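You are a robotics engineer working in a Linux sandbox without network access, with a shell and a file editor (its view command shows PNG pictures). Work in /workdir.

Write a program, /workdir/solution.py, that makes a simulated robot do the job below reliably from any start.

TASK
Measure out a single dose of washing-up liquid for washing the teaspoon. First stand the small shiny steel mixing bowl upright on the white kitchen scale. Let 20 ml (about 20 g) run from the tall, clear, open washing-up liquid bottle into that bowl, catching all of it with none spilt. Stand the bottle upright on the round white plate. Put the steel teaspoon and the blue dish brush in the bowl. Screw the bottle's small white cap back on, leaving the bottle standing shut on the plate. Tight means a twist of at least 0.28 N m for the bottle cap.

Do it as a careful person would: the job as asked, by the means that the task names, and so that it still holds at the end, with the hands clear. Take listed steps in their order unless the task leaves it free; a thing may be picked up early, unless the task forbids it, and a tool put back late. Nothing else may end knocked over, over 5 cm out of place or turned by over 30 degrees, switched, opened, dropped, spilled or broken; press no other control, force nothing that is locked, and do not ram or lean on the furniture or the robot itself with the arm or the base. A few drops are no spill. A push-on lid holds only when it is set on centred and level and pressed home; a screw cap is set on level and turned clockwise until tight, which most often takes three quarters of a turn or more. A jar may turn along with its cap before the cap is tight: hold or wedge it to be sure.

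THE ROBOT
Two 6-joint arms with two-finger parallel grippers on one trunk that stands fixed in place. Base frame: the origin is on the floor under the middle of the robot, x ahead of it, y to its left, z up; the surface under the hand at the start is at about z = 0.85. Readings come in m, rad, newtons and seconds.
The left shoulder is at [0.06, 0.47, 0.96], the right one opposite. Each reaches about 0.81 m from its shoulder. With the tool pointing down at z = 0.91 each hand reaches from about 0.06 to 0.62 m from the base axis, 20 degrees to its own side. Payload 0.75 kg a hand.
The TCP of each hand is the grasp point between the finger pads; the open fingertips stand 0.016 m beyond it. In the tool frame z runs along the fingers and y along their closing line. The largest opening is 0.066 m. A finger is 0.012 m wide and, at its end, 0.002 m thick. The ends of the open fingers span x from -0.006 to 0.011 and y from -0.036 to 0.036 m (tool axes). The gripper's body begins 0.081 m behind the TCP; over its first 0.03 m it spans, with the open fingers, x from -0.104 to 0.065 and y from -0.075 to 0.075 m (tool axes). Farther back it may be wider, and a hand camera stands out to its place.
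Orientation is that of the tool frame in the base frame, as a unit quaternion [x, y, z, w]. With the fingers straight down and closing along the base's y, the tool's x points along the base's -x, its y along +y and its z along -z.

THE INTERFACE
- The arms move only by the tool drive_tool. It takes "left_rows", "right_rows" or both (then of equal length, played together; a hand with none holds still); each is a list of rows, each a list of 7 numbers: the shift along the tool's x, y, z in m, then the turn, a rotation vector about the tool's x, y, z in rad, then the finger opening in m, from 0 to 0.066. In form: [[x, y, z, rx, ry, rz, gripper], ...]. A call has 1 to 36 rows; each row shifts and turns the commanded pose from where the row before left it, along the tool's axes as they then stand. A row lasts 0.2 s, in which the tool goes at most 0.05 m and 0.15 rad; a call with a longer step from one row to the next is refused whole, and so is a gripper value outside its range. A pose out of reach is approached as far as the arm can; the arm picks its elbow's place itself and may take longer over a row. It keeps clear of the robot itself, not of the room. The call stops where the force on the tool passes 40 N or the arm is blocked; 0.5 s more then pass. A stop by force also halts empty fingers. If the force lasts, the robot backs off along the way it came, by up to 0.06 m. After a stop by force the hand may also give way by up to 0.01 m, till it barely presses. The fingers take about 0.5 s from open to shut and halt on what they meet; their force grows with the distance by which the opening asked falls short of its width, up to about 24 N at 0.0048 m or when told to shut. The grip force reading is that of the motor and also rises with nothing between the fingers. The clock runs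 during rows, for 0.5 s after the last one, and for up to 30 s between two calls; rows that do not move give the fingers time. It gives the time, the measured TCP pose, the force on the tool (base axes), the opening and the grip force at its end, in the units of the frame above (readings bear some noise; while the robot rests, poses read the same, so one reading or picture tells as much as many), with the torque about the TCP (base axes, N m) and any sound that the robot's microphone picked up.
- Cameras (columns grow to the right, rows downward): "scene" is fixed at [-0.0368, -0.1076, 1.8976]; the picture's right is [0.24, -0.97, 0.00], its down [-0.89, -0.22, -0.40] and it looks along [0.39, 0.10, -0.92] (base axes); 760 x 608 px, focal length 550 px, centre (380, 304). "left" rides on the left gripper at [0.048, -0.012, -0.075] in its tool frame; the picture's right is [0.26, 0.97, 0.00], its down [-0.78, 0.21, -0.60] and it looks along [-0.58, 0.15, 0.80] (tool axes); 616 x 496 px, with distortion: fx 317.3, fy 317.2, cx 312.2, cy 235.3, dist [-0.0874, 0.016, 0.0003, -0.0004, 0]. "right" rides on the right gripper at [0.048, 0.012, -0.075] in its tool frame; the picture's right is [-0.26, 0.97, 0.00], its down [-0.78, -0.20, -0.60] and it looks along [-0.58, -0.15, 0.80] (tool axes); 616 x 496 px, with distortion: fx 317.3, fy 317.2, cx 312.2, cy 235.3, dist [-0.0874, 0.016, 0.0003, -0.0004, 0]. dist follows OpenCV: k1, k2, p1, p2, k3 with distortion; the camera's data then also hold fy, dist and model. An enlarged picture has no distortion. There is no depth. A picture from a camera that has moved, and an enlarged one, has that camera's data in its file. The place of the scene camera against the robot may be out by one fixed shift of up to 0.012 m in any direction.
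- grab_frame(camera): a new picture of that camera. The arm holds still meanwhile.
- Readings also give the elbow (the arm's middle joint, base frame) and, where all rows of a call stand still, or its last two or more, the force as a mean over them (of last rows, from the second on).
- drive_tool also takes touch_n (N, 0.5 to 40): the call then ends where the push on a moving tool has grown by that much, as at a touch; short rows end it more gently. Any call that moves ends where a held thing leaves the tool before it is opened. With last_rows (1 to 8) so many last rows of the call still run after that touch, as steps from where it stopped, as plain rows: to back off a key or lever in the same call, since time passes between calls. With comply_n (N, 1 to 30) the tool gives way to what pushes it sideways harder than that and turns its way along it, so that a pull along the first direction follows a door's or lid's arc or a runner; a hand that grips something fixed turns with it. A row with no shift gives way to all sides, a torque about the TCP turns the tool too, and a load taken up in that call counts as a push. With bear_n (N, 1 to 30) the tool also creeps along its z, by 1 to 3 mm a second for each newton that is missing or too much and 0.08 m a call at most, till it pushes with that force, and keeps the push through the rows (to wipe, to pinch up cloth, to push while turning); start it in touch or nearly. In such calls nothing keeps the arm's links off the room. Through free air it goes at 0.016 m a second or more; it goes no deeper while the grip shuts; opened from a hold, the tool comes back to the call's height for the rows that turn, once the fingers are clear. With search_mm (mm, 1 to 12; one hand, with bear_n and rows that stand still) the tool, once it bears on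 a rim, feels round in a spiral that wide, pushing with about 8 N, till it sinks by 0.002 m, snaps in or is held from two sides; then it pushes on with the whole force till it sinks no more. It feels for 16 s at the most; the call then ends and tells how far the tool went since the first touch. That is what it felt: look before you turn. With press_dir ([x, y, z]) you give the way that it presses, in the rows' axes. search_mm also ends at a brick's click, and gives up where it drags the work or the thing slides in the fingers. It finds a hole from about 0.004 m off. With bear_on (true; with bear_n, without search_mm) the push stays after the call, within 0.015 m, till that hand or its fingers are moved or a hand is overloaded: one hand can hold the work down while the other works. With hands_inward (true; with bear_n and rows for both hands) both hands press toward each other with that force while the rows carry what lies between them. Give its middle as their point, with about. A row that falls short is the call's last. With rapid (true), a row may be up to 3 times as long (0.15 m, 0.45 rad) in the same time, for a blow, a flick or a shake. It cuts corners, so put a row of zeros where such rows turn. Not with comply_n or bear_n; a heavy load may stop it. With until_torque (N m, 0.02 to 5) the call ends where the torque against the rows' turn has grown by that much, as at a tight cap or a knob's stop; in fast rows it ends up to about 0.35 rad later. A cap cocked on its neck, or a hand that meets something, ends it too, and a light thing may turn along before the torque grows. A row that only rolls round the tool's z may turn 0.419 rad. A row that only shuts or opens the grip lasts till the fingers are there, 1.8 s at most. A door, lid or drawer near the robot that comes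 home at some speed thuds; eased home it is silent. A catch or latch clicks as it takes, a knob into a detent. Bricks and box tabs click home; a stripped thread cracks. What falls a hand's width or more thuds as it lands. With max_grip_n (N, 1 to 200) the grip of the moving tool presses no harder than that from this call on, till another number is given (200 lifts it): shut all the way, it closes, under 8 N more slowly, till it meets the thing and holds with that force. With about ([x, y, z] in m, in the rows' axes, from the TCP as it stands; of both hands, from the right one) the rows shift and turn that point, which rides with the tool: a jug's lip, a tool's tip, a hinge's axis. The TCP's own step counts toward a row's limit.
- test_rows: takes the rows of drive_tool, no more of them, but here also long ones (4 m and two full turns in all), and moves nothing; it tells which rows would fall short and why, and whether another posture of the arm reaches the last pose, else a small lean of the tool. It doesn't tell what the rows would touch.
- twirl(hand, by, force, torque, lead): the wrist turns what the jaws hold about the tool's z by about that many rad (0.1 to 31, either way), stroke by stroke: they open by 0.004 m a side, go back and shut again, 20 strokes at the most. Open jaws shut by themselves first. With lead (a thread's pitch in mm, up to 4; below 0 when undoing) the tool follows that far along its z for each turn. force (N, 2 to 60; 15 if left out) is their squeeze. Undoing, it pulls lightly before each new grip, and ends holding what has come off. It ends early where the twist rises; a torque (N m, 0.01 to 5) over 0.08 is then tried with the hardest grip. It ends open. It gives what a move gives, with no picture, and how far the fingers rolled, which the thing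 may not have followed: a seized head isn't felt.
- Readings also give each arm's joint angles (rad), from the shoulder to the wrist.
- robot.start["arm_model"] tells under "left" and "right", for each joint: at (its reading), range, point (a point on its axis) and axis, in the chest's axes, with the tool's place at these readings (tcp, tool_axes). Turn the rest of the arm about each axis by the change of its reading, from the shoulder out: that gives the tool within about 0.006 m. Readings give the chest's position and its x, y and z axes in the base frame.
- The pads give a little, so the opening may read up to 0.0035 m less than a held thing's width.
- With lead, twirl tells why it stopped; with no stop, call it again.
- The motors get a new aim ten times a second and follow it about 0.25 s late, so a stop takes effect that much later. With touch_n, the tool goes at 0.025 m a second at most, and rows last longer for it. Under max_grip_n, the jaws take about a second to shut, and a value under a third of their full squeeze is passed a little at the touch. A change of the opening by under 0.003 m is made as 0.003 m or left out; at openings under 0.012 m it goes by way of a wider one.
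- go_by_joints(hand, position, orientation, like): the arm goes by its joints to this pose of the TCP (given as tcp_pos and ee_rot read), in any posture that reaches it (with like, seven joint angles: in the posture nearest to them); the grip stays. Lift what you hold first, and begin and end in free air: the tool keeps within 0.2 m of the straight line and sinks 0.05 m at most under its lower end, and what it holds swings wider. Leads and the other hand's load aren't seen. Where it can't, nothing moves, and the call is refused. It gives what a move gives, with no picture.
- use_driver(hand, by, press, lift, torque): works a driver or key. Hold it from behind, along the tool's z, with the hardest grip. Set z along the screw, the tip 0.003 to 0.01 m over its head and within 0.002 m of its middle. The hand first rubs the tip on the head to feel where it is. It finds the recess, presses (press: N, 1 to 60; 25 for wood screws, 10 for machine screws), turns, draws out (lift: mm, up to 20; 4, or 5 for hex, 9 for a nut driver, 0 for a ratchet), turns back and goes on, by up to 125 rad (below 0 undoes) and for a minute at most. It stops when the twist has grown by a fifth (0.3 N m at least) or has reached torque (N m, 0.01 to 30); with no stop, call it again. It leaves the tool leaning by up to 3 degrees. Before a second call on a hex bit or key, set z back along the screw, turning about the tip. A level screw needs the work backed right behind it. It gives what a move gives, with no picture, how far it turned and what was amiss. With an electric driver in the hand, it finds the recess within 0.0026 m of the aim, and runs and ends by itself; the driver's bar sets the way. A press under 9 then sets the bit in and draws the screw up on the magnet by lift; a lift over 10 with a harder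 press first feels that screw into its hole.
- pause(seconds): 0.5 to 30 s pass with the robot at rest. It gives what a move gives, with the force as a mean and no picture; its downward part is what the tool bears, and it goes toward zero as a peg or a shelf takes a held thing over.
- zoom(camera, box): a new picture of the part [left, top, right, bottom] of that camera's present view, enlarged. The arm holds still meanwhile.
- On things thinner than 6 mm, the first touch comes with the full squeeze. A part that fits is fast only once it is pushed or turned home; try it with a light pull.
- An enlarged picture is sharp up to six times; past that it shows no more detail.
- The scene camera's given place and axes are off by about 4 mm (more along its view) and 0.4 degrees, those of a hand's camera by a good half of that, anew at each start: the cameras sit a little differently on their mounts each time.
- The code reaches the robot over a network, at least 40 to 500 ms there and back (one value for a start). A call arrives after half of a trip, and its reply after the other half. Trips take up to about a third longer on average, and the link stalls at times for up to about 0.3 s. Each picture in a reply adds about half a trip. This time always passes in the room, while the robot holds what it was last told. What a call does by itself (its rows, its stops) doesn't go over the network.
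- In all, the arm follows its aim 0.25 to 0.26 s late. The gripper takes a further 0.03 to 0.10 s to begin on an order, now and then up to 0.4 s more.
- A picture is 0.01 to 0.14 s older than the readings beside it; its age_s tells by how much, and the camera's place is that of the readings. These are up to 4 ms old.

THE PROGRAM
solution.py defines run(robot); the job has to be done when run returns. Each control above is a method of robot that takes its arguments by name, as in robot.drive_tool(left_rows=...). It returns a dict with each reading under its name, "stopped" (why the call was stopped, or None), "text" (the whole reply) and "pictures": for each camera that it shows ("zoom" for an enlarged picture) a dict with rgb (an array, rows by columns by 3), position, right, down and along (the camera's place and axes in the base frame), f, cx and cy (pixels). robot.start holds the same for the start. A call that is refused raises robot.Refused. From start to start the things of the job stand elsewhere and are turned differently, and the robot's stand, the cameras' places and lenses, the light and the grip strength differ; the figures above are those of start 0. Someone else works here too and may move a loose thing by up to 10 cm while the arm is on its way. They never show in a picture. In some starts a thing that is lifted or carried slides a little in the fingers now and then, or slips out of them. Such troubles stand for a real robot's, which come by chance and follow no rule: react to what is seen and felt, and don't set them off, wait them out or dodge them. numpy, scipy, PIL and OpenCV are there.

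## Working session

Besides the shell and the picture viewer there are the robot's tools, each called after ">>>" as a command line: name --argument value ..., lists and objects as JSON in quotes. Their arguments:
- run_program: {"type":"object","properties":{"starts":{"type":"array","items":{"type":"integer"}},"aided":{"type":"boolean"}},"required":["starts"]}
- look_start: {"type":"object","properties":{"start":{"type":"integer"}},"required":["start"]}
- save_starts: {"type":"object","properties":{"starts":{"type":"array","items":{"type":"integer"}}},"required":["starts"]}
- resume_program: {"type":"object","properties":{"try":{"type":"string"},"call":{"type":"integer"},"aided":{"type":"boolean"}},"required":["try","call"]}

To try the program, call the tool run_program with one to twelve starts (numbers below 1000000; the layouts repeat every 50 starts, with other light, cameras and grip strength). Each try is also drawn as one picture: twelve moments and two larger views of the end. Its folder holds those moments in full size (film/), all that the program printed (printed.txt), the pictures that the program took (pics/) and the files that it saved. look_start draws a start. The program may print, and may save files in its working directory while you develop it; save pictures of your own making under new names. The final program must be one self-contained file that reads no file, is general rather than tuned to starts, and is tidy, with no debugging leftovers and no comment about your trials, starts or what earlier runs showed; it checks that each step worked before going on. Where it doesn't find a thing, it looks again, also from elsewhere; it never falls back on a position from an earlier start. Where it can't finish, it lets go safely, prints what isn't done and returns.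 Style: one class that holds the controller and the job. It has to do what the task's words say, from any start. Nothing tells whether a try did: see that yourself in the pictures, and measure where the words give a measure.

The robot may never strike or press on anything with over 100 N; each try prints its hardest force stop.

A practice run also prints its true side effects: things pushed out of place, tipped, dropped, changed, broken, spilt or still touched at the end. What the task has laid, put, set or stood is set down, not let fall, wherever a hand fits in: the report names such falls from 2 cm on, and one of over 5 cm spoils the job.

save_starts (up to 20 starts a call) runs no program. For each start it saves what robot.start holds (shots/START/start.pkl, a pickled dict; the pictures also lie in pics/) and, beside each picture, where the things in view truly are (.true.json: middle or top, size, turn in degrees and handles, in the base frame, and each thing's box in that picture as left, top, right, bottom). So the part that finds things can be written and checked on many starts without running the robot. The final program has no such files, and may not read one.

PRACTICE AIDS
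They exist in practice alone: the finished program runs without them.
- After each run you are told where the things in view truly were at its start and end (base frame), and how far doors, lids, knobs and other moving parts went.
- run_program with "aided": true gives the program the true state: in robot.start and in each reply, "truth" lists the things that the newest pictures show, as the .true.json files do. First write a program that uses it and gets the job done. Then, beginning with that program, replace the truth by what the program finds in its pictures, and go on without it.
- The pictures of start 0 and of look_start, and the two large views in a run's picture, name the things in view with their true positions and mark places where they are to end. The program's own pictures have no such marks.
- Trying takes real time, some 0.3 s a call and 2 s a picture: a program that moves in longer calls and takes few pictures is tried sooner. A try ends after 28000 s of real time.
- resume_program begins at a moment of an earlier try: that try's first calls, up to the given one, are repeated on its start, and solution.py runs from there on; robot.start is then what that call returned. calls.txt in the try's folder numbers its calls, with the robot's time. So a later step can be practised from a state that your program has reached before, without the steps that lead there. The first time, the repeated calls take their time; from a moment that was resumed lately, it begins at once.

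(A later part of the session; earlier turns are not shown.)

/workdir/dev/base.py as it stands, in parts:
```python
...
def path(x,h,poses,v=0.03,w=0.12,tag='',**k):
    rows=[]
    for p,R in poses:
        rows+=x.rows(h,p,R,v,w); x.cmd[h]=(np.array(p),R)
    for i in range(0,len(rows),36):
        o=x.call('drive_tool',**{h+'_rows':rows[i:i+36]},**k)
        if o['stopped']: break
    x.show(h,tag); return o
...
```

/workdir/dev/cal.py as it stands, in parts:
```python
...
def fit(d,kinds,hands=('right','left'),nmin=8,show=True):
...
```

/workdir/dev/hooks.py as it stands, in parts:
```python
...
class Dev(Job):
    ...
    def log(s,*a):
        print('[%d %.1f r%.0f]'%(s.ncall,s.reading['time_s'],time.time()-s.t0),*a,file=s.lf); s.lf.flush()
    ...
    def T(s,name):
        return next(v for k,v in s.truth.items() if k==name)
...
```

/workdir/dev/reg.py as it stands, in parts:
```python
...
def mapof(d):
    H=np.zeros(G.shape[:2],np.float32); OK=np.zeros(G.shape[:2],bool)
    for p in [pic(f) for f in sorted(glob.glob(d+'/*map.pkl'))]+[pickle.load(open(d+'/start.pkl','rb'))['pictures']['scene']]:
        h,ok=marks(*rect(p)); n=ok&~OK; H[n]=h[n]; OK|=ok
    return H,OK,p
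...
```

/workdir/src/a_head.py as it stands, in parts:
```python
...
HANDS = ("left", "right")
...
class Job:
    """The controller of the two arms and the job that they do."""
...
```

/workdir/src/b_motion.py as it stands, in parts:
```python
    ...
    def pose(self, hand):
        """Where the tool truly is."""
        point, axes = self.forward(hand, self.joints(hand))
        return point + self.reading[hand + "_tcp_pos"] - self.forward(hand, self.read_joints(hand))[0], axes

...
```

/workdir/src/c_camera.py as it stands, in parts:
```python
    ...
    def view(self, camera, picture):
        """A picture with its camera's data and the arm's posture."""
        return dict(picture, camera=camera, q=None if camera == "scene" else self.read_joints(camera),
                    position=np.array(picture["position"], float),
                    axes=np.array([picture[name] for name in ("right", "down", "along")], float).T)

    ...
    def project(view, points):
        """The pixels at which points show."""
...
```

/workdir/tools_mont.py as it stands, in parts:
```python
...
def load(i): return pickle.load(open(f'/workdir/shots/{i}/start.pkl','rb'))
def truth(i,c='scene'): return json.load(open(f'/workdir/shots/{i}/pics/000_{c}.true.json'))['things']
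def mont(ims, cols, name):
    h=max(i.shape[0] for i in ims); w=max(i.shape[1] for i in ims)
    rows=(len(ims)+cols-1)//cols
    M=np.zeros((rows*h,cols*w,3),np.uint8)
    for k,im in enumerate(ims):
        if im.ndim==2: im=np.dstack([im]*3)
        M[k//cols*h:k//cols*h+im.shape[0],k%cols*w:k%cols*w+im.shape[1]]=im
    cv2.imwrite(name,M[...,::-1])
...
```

View /workdir/tmp/m.png

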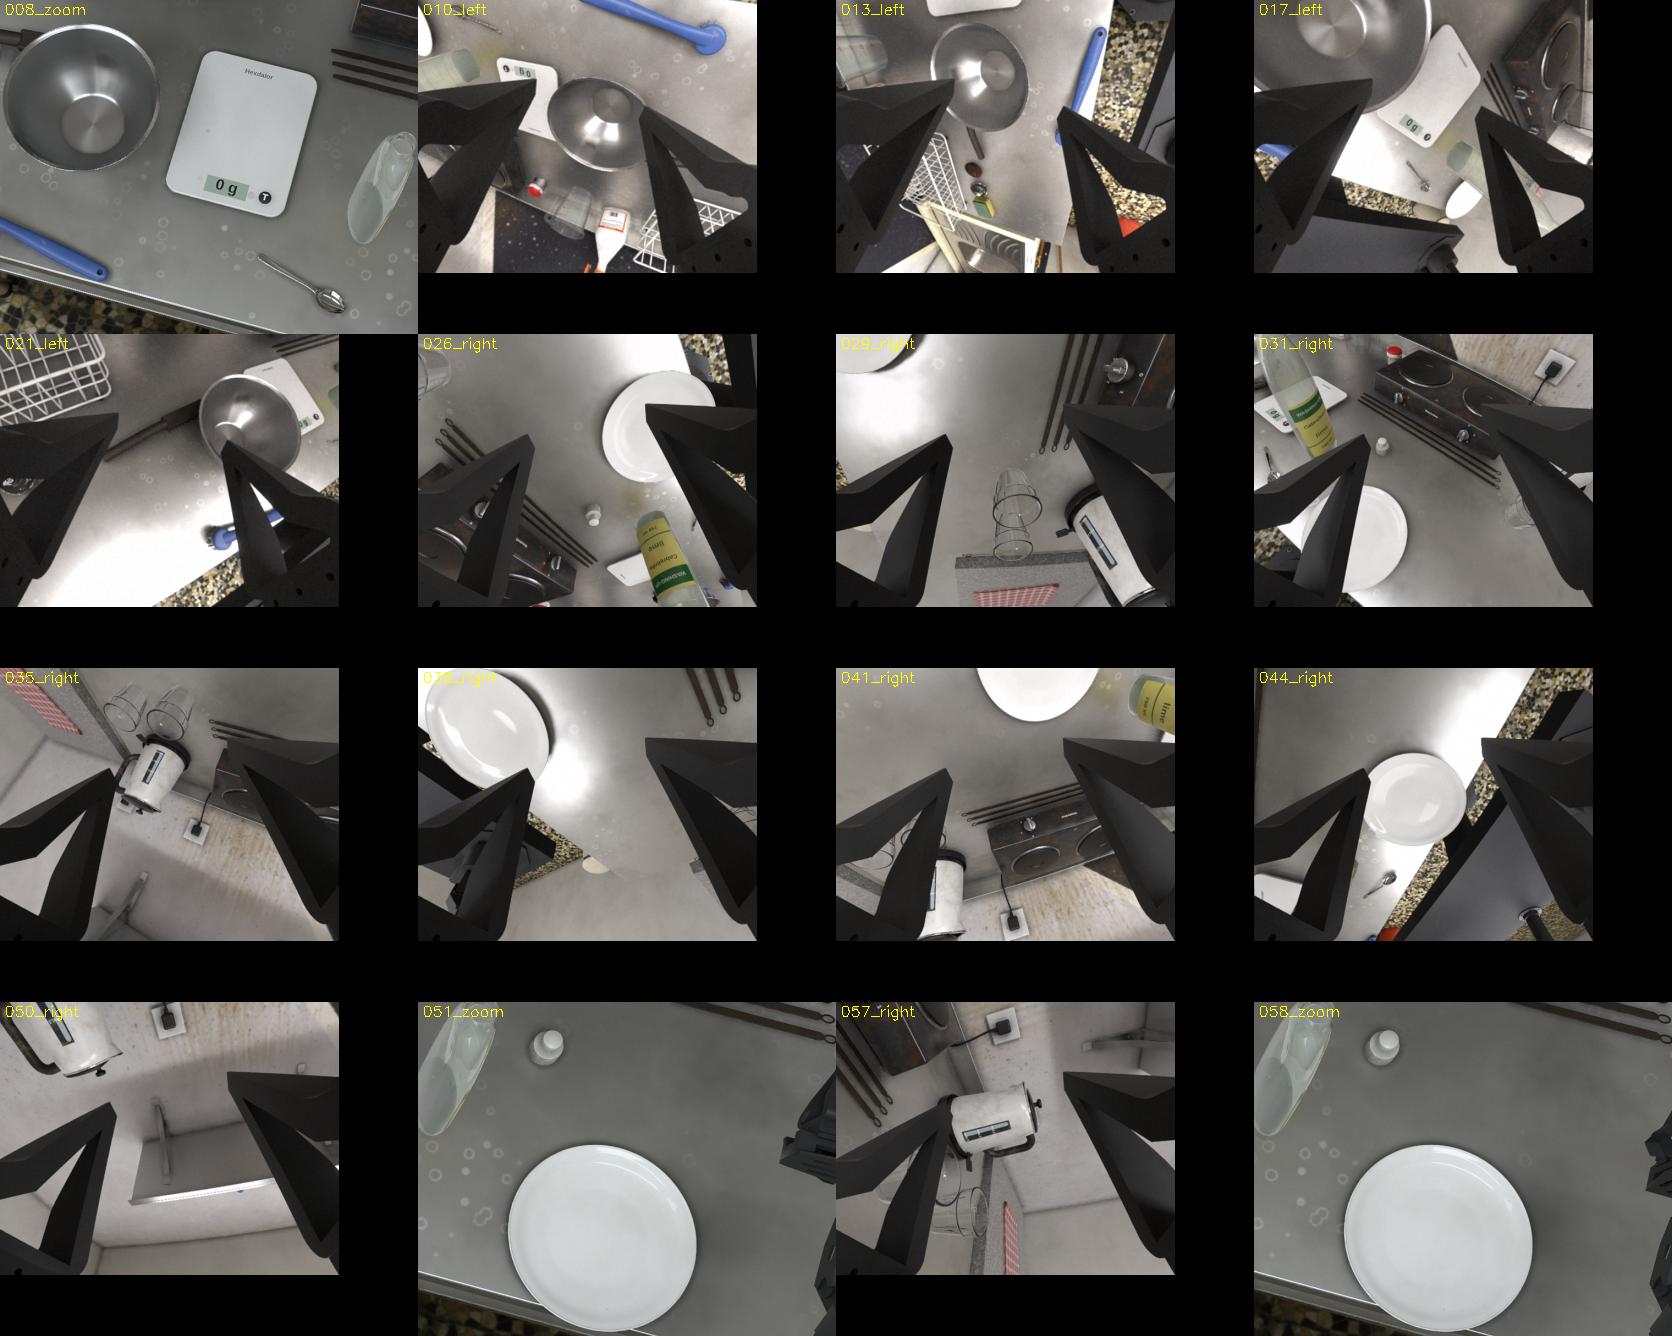

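```bash
cd /workdir && cat > tmp/a.py <<'E'
import sys; sys.path.insert(0,'/workdir/dev')
from cal import *
for d in ('runs/007_start28','runs/007_start30'):
    for kinds in (['off'],['off','flex'],['off','flex','sgn','dir'],['off','flex','gain'],['off','flex','sin']):
        fit(d,kinds,show=kinds in (['off'],['off','flex','sgn','dir']))
    out,sp=pickle.load(open(d+'/reg.pk','rb')); print('own rms',np.median([r['rms'] for r in out]))
    Q=np.concatenate([r['Q'] for r in out if r['n']>=8]); print(np.histogram(Q[:,1],np.arange(-.7,.71,.1))[0])
E
time python3 tmp/a.py
python3 - <<'E'
import sys; sys.path.insert(0,'/workdir')
from tools_mont import *
ims=[]
for h in ('left','right'):
    A=np.array([load(i)['pictures'][h]['rgb'] for i in range(40)]).astype(np.float32)
    ims+= [A[0].astype(np.uint8),np.clip(np.median(A,0)*1.5,0,255).astype(np.uint8)]
    print([ (load(i)['pictures'][h]['f'],load(i)['pictures'][h]['cx'],load(i)['pictures'][h]['cy']) for i in range(5)])
mont(ims,2,'/workdir/tmp/m.png')
E
```

```text
start28 ['off'] pics 67 px err median 0.46 p90 0.67 max 1.88
  scene [-0.13 -0.32  0.4 ] [-14.8  -5.3   3.4]
   right off1=0.49(0.03) off2=-0.27(0.03) off3=0.40(0.03) off4=-0.68(0.02) off5=0.94(0.01) off6=0.95(0.23) mount [-0.05 -0.13  0.01] [-0.1  0.5 -2.2]
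   left off1=0.22(0.03) off2=-0.61(0.04) off3=0.77(0.04) off4=-1.49(0.01) off5=1.54(0.01) off6=-1.61(0.23) mount [-0.11 -0.02  0.03] [-1.3 -1.1  2.6]
start28 ['off', 'flex'] pics 67 px err median 0.44 p90 0.64 max 1.74
start28 ['off', 'flex', 'sgn', 'dir'] pics 67 px err median 0.44 p90 0.61 max 1.68
  scene [-0.1  -0.33  0.33] [-14.5  -6.5   3.8]
   right off1=0.42(0.04) off2=-0.27(0.12) off3=0.48(0.21) off4=-0.68(0.02) off5=0.95(0.01) off6=0.94(0.23) flex2=-0.00(0.01) flex3=-0.02(0.05) flex4=-0.01(0.09) flex5=0.10(0.10) flex6=0.11(1.29) sgn4=0.00(0.01) sgn5=-0.02(0.01) sgn6=0.04(0.07) dir1=0.01(0.01) dir2=0.00(0.02) dir3=0.01(0.01) dir4=-0.00(0.01) dir5=0.01(0.01) dir6=0.01(0.01) mount [-0.04 -0.13  0.01] [-0.1  0.5 -2.1]
   left off1=0.29(0.05) off2=-0.43(0.18) off3=0.43(0.32) off4=-1.55(0.03) off5=1.54(0.01) off6=-1.60(0.24) flex2=0.02(0.02) flex3=0.04(0.09) flex4=-0.41(0.12) flex5=-0.16(0.15) flex6=1.02(1.48) sgn4=0.01(0.02) sgn5=-0.02(0.02) sgn6=-0.04(0.08) dir1=-0.00(0.01) dir2=-0.04(0.02) dir3=-0.01(0.01) dir4=-0.00(0.01) dir5=-0.02(0.01) dir6=0.01(0.02) mount [-0.14 -0.04  0.04] [-1.  -1.2  1.9]
start28 ['off', 'flex', 'gain'] pics 67 px err median 0.42 p90 0.63 max 1.74
start28 ['off', 'flex', 'sin'] pics 67 px err median 0.42 p90 0.58 max 1.72
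own rms 0.29281070394136705
[  0 187 184  20  54  51 226   9  84  96  44  34  91  34]
start30 ['off'] pics 17 px err median 0.41 p90 0.58 max 4.04
  scene [-0.11  0.05  0.38] [ 5.6 -3.3  8.4]
   right off1=-0.42(0.20) off2=0.32(0.27) off3=-0.36(0.24) off4=2.98(0.15) off5=-1.25(0.13) off6=2.69(0.31) mount [ 0.07 -0.    0.02] [-1.  0.  0.]
   left off1=-0.05(0.09) off2=-0.10(0.07) off3=0.14(0.06) off4=-1.02(0.03) off5=-0.18(0.02) off6=-2.31(0.24) mount [-0.01  0.02  0.01] [-2.9  3.1 -0. ]
start30 ['off', 'flex'] pics 17 px err median 0.42 p90 0.62 max 4.05
start30 ['off', 'flex', 'sgn', 'dir'] pics 17 px err median 0.41 p90 0.55 max 4.07
  scene [-0.11  0.05  0.27] [ 3.7 -3.4  6.4]
   right off1=-0.12(0.50) off2=-0.11(0.74) off3=-0.09(1.59) off4=1.60(1.79) off5=-1.20(0.31) off6=3.06(0.54) flex2=0.04(0.08) flex3=-0.02(0.39) flex4=0.41(0.98) flex5=-0.34(1.34) flex6=-0.06(1.70) sgn4=-1.34(1.82) sgn5=-0.01(0.19) sgn6=-0.10(0.24) dir1=-0.02(0.06) dir2=-0.07(0.29) dir3=-0.10(0.46) dir4=-0.01(0.06) dir5=-0.07(0.28) dir6=0.00(0.12) mount [-0.03 -0.04  0.02] [-0.9  0.   0.3]
   left off1=0.03(0.18) off2=-0.27(0.38) off3=0.27(0.64) off4=-1.03(0.06) off5=-0.17(0.03) off6=-2.33(0.25) flex2=0.02(0.06) flex3=-0.01(0.18) flex4=0.16(0.25) flex5=0.28(0.48) flex6=-0.17(1.58) sgn4=-0.01(0.05) sgn5=-0.02(0.08) sgn6=-0.01(0.12) dir1=-0.01(0.04) dir2=-0.00(0.09) dir3=-0.01(0.04) dir4=0.01(0.02) dir5=-0.02(0.04) dir6=0.01(0.04) mount [-0.03  0.01  0.01] [-2.9  3.2  0.2]
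start30 ['off', 'flex', 'gain'] pics 17 px err median 0.41 p90 0.73 max 4.06
start30 ['off', 'flex', 'sin'] pics 17 px err median 0.40 p90 0.54 max 4.05
own rms 0.28344318010032304
[ 0  0  0  1 16 10 27  0 42  6  1  6 46  8]
[(317.3, 312.2, 235.3), (317.3, 312.2, 235.3), (317.3, 312.2, 235.3), (317.3, 312.2, 235.3), (317.3, 312.2, 235.3)]
[(317.3, 312.2, 235.3), (317.3, 312.2, 235.3), (317.3, 312.2, 235.3), (317.3, 312.2, 235.3), (317.3, 312.2, 235.3)]
real	0m34.506s
user	0m43.339s
sys	0m0.350s
```

View /workdir/tmp/m.png

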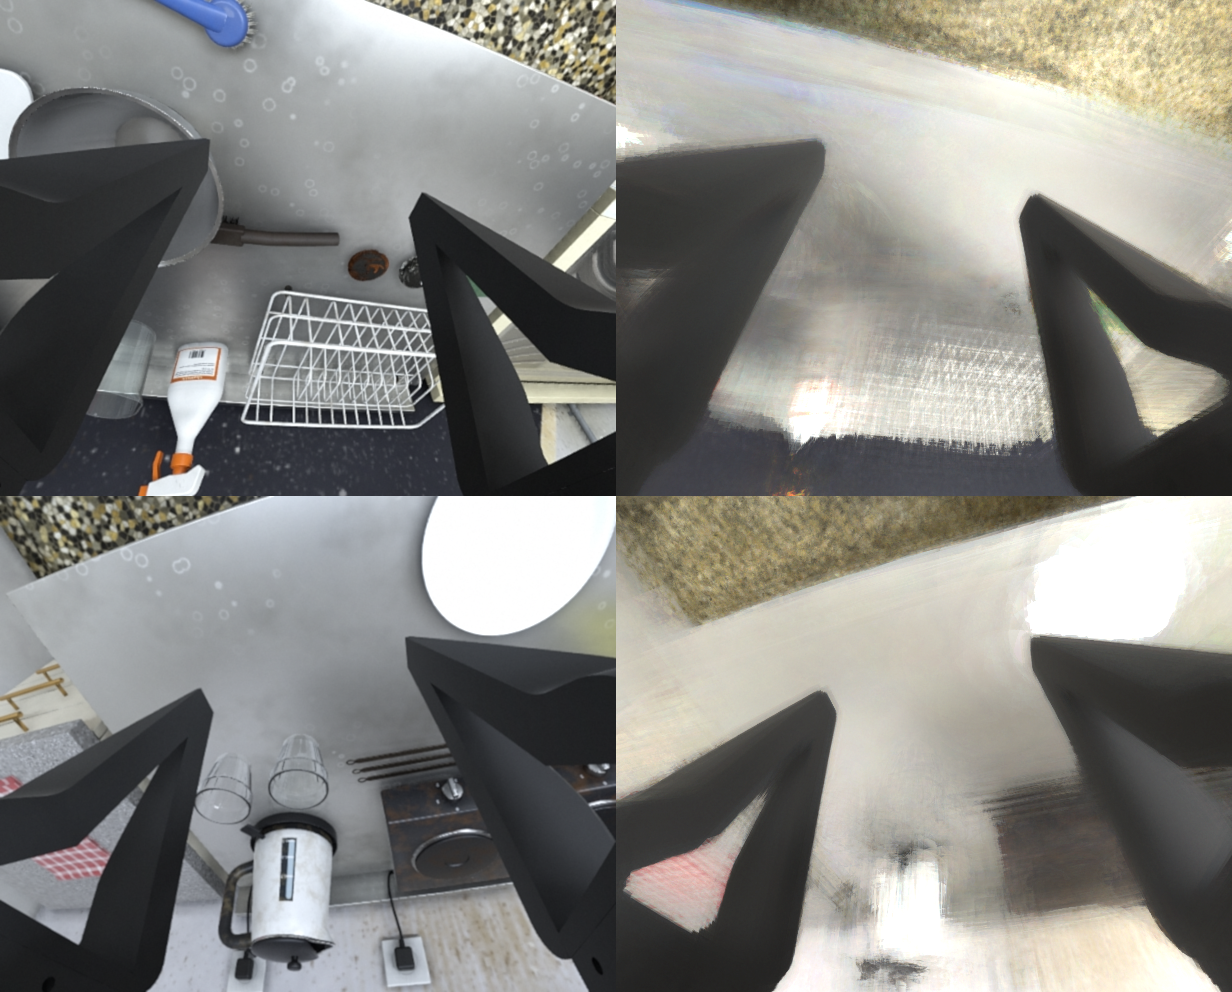

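```bash
cd /workdir && cat > dev/off.py <<'E'
"""offline helpers: a Job without a robot"""
import sys,glob,pickle,numpy as np,cv2,os,time
sys.path.insert(0,'/workdir')
from tools_mont import load,truth,mont
src=''.join(open(f).read() for f in sorted(glob.glob('/workdir/src/[a-y]_*.py')))
open('/workdir/tmp/core_mod.py','w').write(src); sys.path.insert(0,'/workdir/tmp')
from core_mod import *
np.set_printoptions(precision=4, suppress=True, linewidth=220)
class NoRobot:
    class Refused(Exception): pass
    def __init__(s,start): s.start=start
def job(i=0): return Job(NoRobot(load(i)))
def P(f): return pickle.load(open(f,'rb'))
def show(im,name='m'): cv2.imwrite('/workdir/tmp/%s.png'%name,np.ascontiguousarray(im[...,::-1] if im.ndim==3 else im))
E
cat > tmp/a.py <<'E'
import sys; sys.path.insert(0,'/workdir/dev')
from off import *
st=P('runs/009_start5/state_cal.pkl'); im=np.clip(128+st['marks']*3000,0,255).astype(np.uint8); im=np.dstack([im]*3).copy()
for v,U,Q in st['sightings']:
    for q in Q: cv2.circle(im,(int((0.7-q[1])*1000),int((0.8-q[0])*1000)),9,(255,0,0) if v['camera']=='left' else (0,255,0),1)
import reg
H,OK,_=reg.mapof('runs/007_start28'); im2=np.dstack([np.clip(128+H*3000,0,255).astype(np.uint8)]*3).copy()
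out,sp=P('runs/007_start28/reg.pk')
for r in out:
    if r['n']>=8:
        for q in r['Q']: cv2.circle(im2,(int((0.72-q[1])*1000),int((0.8-q[0])*1000)),9,(255,0,0) if r['h']=='left' else (0,255,0),1)
show(np.vstack([im,im2]))
print([t for t in truth(28) if 'pan' in t['name']])
for r in out:
    if r['h']=='right' and r['n']>=17: print(r['n'],r['q'].round(2),r['p']['position'].round(2),r['p']['along'].round(2),r['Q'].mean(0).round(2)[:2])
E
python3 tmp/a.py
```

```text
[{'name': 'kitchen scale pan', 'top': [0.568, 0.17, 0.868], 'size': [0.146, 0.14], 'yaw': -90.0}]
23 [ 0.25  0.52  0.81 -0.    1.83  2.25] [ 0.57 -0.31  1.13] [-0.4  -0.47 -0.79] [ 0.46 -0.49]
17 [0.45 0.08 1.24 0.   1.71 0.99] [ 0.38 -0.27  1.2 ] [ 0.5  -0.39 -0.78] [ 0.44 -0.5 ]
21 [-0.3  -0.13  1.65 -2.85 -1.72  2.53] [ 0.31 -0.53  1.16] [ 0.59  0.28 -0.75] [ 0.46 -0.4 ]
18 [ 0.08 -0.57  2.17  0.89  0.52  1.72] [ 0.36 -0.38  1.24] [ 0.55  0.17 -0.82] [ 0.51 -0.2 ]
26 [-0.28 -0.3   1.57  0.24  1.91 -0.44] [ 0.26 -0.51  1.23] [ 0.61  0.16 -0.77] [ 0.44 -0.35]
29 [ 0.09 -0.44  1.92  0.06  0.98  2.7 ] [ 0.4  -0.43  1.22] [ 0.05 -0.04 -1.  ] [ 0.46 -0.39]
21 [ 0.2  -0.54  1.98  2.91 -0.92 -0.03] [ 0.38 -0.43  1.23] [ 0.17 -0.06 -0.98] [ 0.44 -0.45]
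19 [ 0.06 -0.41  1.94 -2.13 -1.17 -2.38] [ 0.31 -0.33  1.24] [ 0.62  0.29 -0.73] [ 0.48 -0.1 ]
20 [ 0.18  0.22  1.3  -0.04  1.76 -1.09] [ 0.43 -0.45  1.14] [ 0.22  0.45 -0.87] [ 0.53 -0.15]
21 [ 0.38  0.14  1.07 -0.01  1.77 -1.73] [ 0.45 -0.37  1.23] [-0.05  0.62 -0.79] [ 0.48 -0.06]
17 [-0.02  0.27  0.85 -0.26  2.05 -1.03] [ 0.42 -0.53  1.25] [ 0.45  0.16 -0.88] [ 0.5  -0.43]
22 [ 0.39  0.18  1.29  2.9  -1.27 -0.8 ] [ 0.52 -0.28  1.18] [ 0.04 -0.54 -0.84] [ 0.48 -0.47]
20 [-0.35 -0.04  1.49 -2.44 -1.05 -0.19] [ 0.51 -0.58  1.25] [ 0.2   0.64 -0.74] [ 0.54 -0.23]
25 [-0.02  0.13  1.52 -2.09 -1.27 -2.03] [ 0.49 -0.35  1.2 ] [ 0.28  0.34 -0.9 ] [ 0.54 -0.15]
31 [-0.07 -0.48  1.78 -2.46 -1.6  -2.05] [ 0.27 -0.37  1.27] [ 0.37  0.03 -0.93] [ 0.45 -0.32]
20 [ 0.02 -0.64  2.22 -2.61 -0.67  0.08] [ 0.36 -0.46  1.19] [ 0.26  0.65 -0.71] [ 0.49 -0.15]
```

View /workdir/tmp/m.png

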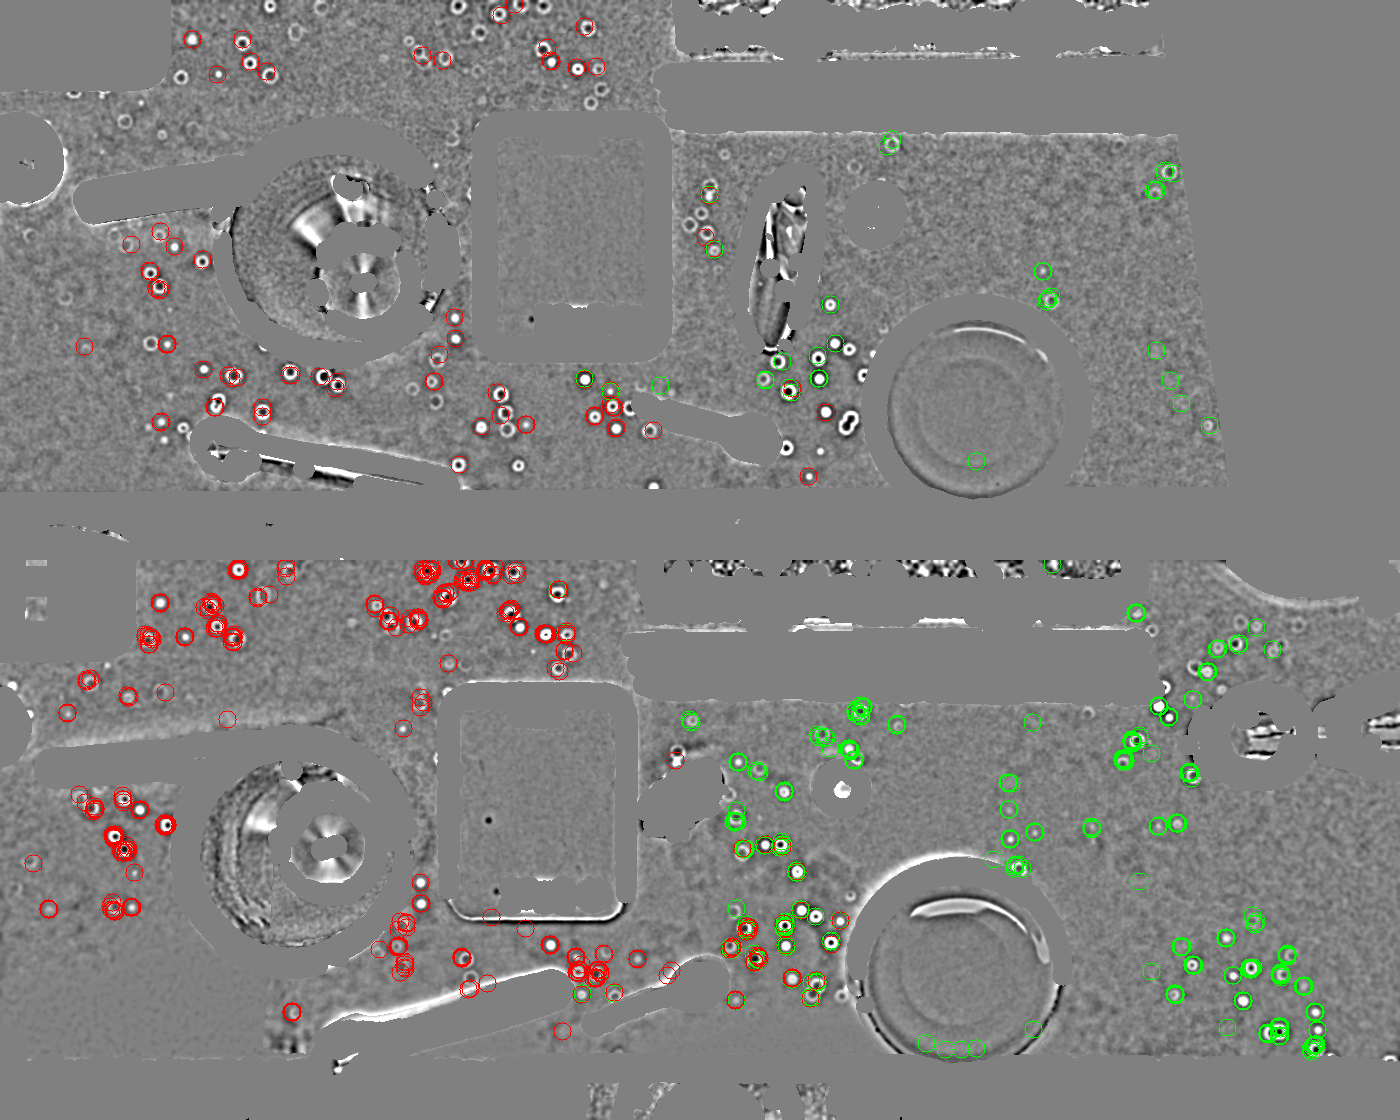

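```bash
cd /workdir && cat > tmp/a.py <<'E'
import sys; sys.path.insert(0,'/workdir/dev')
from off import *
from scipy import ndimage as ndi
POLY=[np.array([(120,148),(208,139),(209,160),(160,246)],float),np.array([(424,305),(409,218),(423,193),(490,243)],float)]
def outline(poly):
    pts=[];nr=[]
    for a,b in zip(poly,poly[1:]):
        d=b-a; L=np.linalg.norm(d); n=np.array([d[1],-d[0]])/L
        for t in np.linspace(3/L,1-3/L,14): pts.append(a+t*d); nr.append(n)
    return np.array(pts),np.array(nr)
def img(i,h):
    g=np.log(load(i)['pictures'][h]['rgb'].astype(np.float32).mean(-1)+30)
    if h=='right': g=cv2.warpAffine(g,np.array([[-1,0,2*312.2],[0,1,0.]]),(616,496))
    return g
S=np.stack(np.meshgrid(np.arange(-16,16.1,.5),np.arange(-16,16.1,.5),indexing='ij'),-1).reshape(-1,1,2)
def find(g,poly):
    p,n=outline(poly); f=lambda P:cv2.remap(g,P.astype(np.float32),None,cv2.INTER_LINEAR)
    sc=np.minimum(f(p+S+n*.8)-f(p+S-n*.8),0.8).mean(1); k=sc.argmax(); return S[k,0],sc[k]
G={(i,h):img(i,h) for i in range(40) for h in HANDS}
for it in range(3):
  ims=[]
  for k in range(2):
    R={key:find(g,POLY[k]) for key,g in G.items()}
    sh=np.array([r[0] for r in R.values()]); m=sh.mean(0)
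    print(k,'mean',sh[0::2].mean(0),sh[1::2].mean(0),'sd',sh.std(0),'max',np.abs(sh-m).max(0),'score',np.percentile([r[1] for r in R.values()],[0,10,50]))
    A=np.mean([cv2.warpAffine(G[key],np.array([[1,0,m[0]-r[0][0]],[0,1,m[1]-r[0][1]]]),(616,496)) for key,r in R.items()],0)
    poly=POLY[k]+m; lines=[]
    for a,b in zip(poly,poly[1:]):
        p,n=outline(np.array([a,b])); t=np.arange(-5,5.01,.1); prof=cv2.remap(A,(p[:,None]+n[:,None]*t[:,None]).astype(np.float32),None,cv2.INTER_CUBIC)
        gr=ndi.gaussian_filter1d(prof,6,axis=1,order=1); e=p+n*t[gr.argmax(1)][:,None]
        c=e.mean(0); d=np.linalg.svd(e-c)[2][0]; lines.append((c,d))
    def X(l1,l2): s=np.linalg.solve(np.array([l1[1],-l2[1]]).T,l2[0]-l1[0]); return l1[0]+s[0]*l1[1]
    pr=lambda l,p:l[0]+l[1]*((p-l[0])@l[1])
    POLY[k]=np.array([pr(lines[0],poly[0]),X(lines[0],lines[1]),X(lines[1],lines[2]),pr(lines[2],poly[3])]); print(POLY[k].round(1).tolist())
    im=np.dstack([cv2.resize(np.clip(np.exp(A)-30,0,255).astype(np.uint8),None,fx=3,fy=3)]*3).copy()
    cv2.polylines(im,[((POLY[k]+.5)*3-.5).round().astype(int)],False,(255,0,0),1); c=(POLY[k][1]*3).astype(int); ims.append(im[c[1]-200:c[1]+350,c[0]-300:c[0]+300])
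    if it==2: globals()['sh%d'%k]=sh
print('corr',np.corrcoef(sh0[:,0],sh1[:,0])[0,1],np.corrcoef(sh0[:,1],sh1[:,1])[0,1], 'diff sd',(sh0-sh1).std(0))
mont(ims,2,'tmp/m.png')
J=job(); v=J.view('left',load(0)['pictures']['left']); p,R=J.pose('left')
for y in (-.033,.033):
    for x in (-.006,.011): print(x,y,J.project(v,p+R@[x,y,.016]))
print(R.T@(v['position']-p),R.T@v['axes'])
E
python3 tmp/a.py
```

```text
0 mean [0.975 1.55 ] [3.075 0.025] sd [5.7559 6.0523] max [13.475  16.7875] score [0.1387 0.2125 0.3123]
[[122.0, 148.5], [211.2, 139.9], [209.2, 170.8], [164.2, 248.0]]
1 mean [-5.65   -4.0625] [-4.475  -4.6375] sd [5.148  4.6465] max [13.0625 10.85  ] score [0.2859 0.3326 0.4177]
[[419.8, 300.5], [403.5, 215.5], [418.1, 187.1], [484.8, 238.8]]
0 mean [-0.975  -0.3875] [ 1.1625 -0.9625] sd [5.6668 5.9519] max [15.9062 15.325 ] score [0.1834 0.2453 0.3604]
[[122.1, 147.6], [211.3, 139.3], [209.0, 170.0], [167.6, 249.1]]
1 mean [-0.575   0.4625] [ 0.525 -0.1  ] sd [5.1665 4.6665] max [13.025  11.3187] score [0.2818 0.3486 0.4342]
[[419.8, 300.7], [403.5, 215.5], [418.0, 187.2], [485.0, 238.8]]
0 mean [-0.9625 -0.4875] [ 1.025 -0.2  ] sd [5.6488 6.1388] max [15.9688 14.1562] score [0.2024 0.3183 0.4422]
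[[122.1, 147.1], [211.3, 139.0], [209.0, 170.2], [167.6, 248.8]]
1 mean [-0.575   0.4625] [ 0.5375 -0.1   ] sd [5.1608 4.6652] max [13.0188 11.3187] score [0.2827 0.3496 0.4359]
[[419.9, 300.8], [403.5, 215.5], [418.0, 187.2], [485.1, 238.8]]
corr 0.5403958191795618 0.9089461142714357 diff sd [5.1995 2.7179]
-0.006 -0.033 [205.8137 183.2862]
0.011 -0.033 [210.0937 132.7258]
-0.006 0.033 [396.7583 226.6511]
0.011 0.033 [418.0181 184.8745]
[ 0.0477 -0.012  -0.0747] [[ 0.2575 -0.7762 -0.5755]
 [ 0.9663  0.2067  0.1535]
 [-0.0001 -0.5956  0.8033]]
```

View /workdir/tmp/m.png

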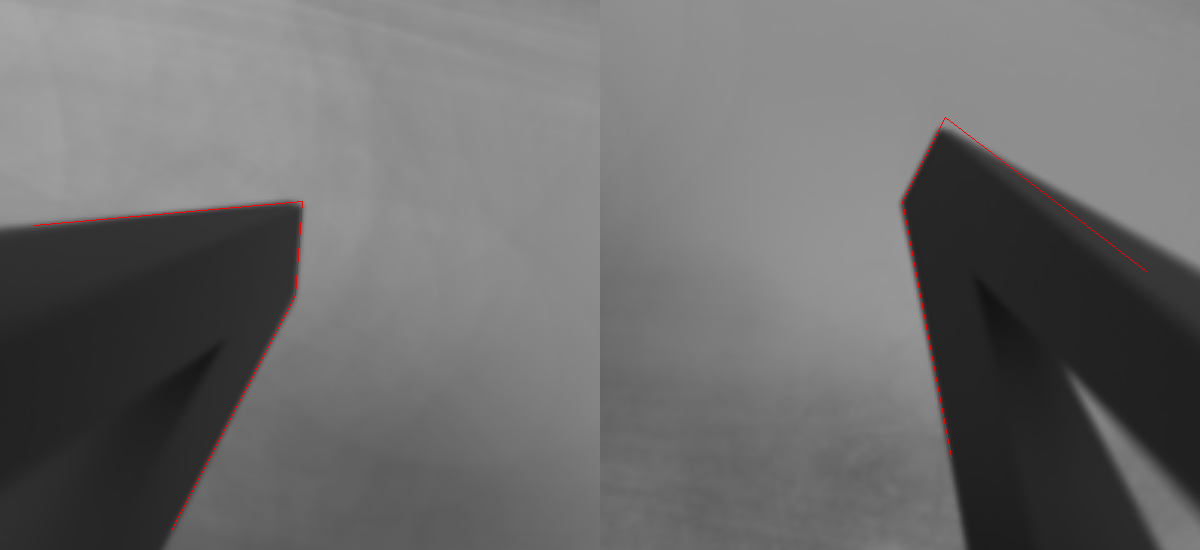

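```bash
cd /workdir && sed -i 's/POLY=\[.*/POLY=[np.array([(122,147),(211,139),(209,170),(168,249)],float),np.array([(420,301),(403.5,215.5),(416.5,190),(485,226)],float)]/; s/np.arange(-16,16.1,.5)/np.arange(-22,22.1,.5)/g' tmp/a.py && python3 tmp/a.py | tail -12 | head -5
```

```text
0 mean [-0.95   -0.2125] [1.0125 0.0875] sd [5.6972 6.1874] max [17.4688 14.4375] score [0.1976 0.3148 0.4474]
[[122.1, 147.1], [211.3, 139.0], [209.0, 170.1], [167.6, 248.7]]
1 mean [-0.5375  0.1375] [ 0.575  -0.2125] sd [5.1844 4.9458] max [12.9812 11.5375] score [0.3806 0.4582 0.5688]
[[420.0, 301.9], [403.5, 215.8], [416.4, 190.4], [484.1, 228.1]]
corr 0.5240125891707851 0.9550406206368334 diff sd [5.3274 2.072 ]
```

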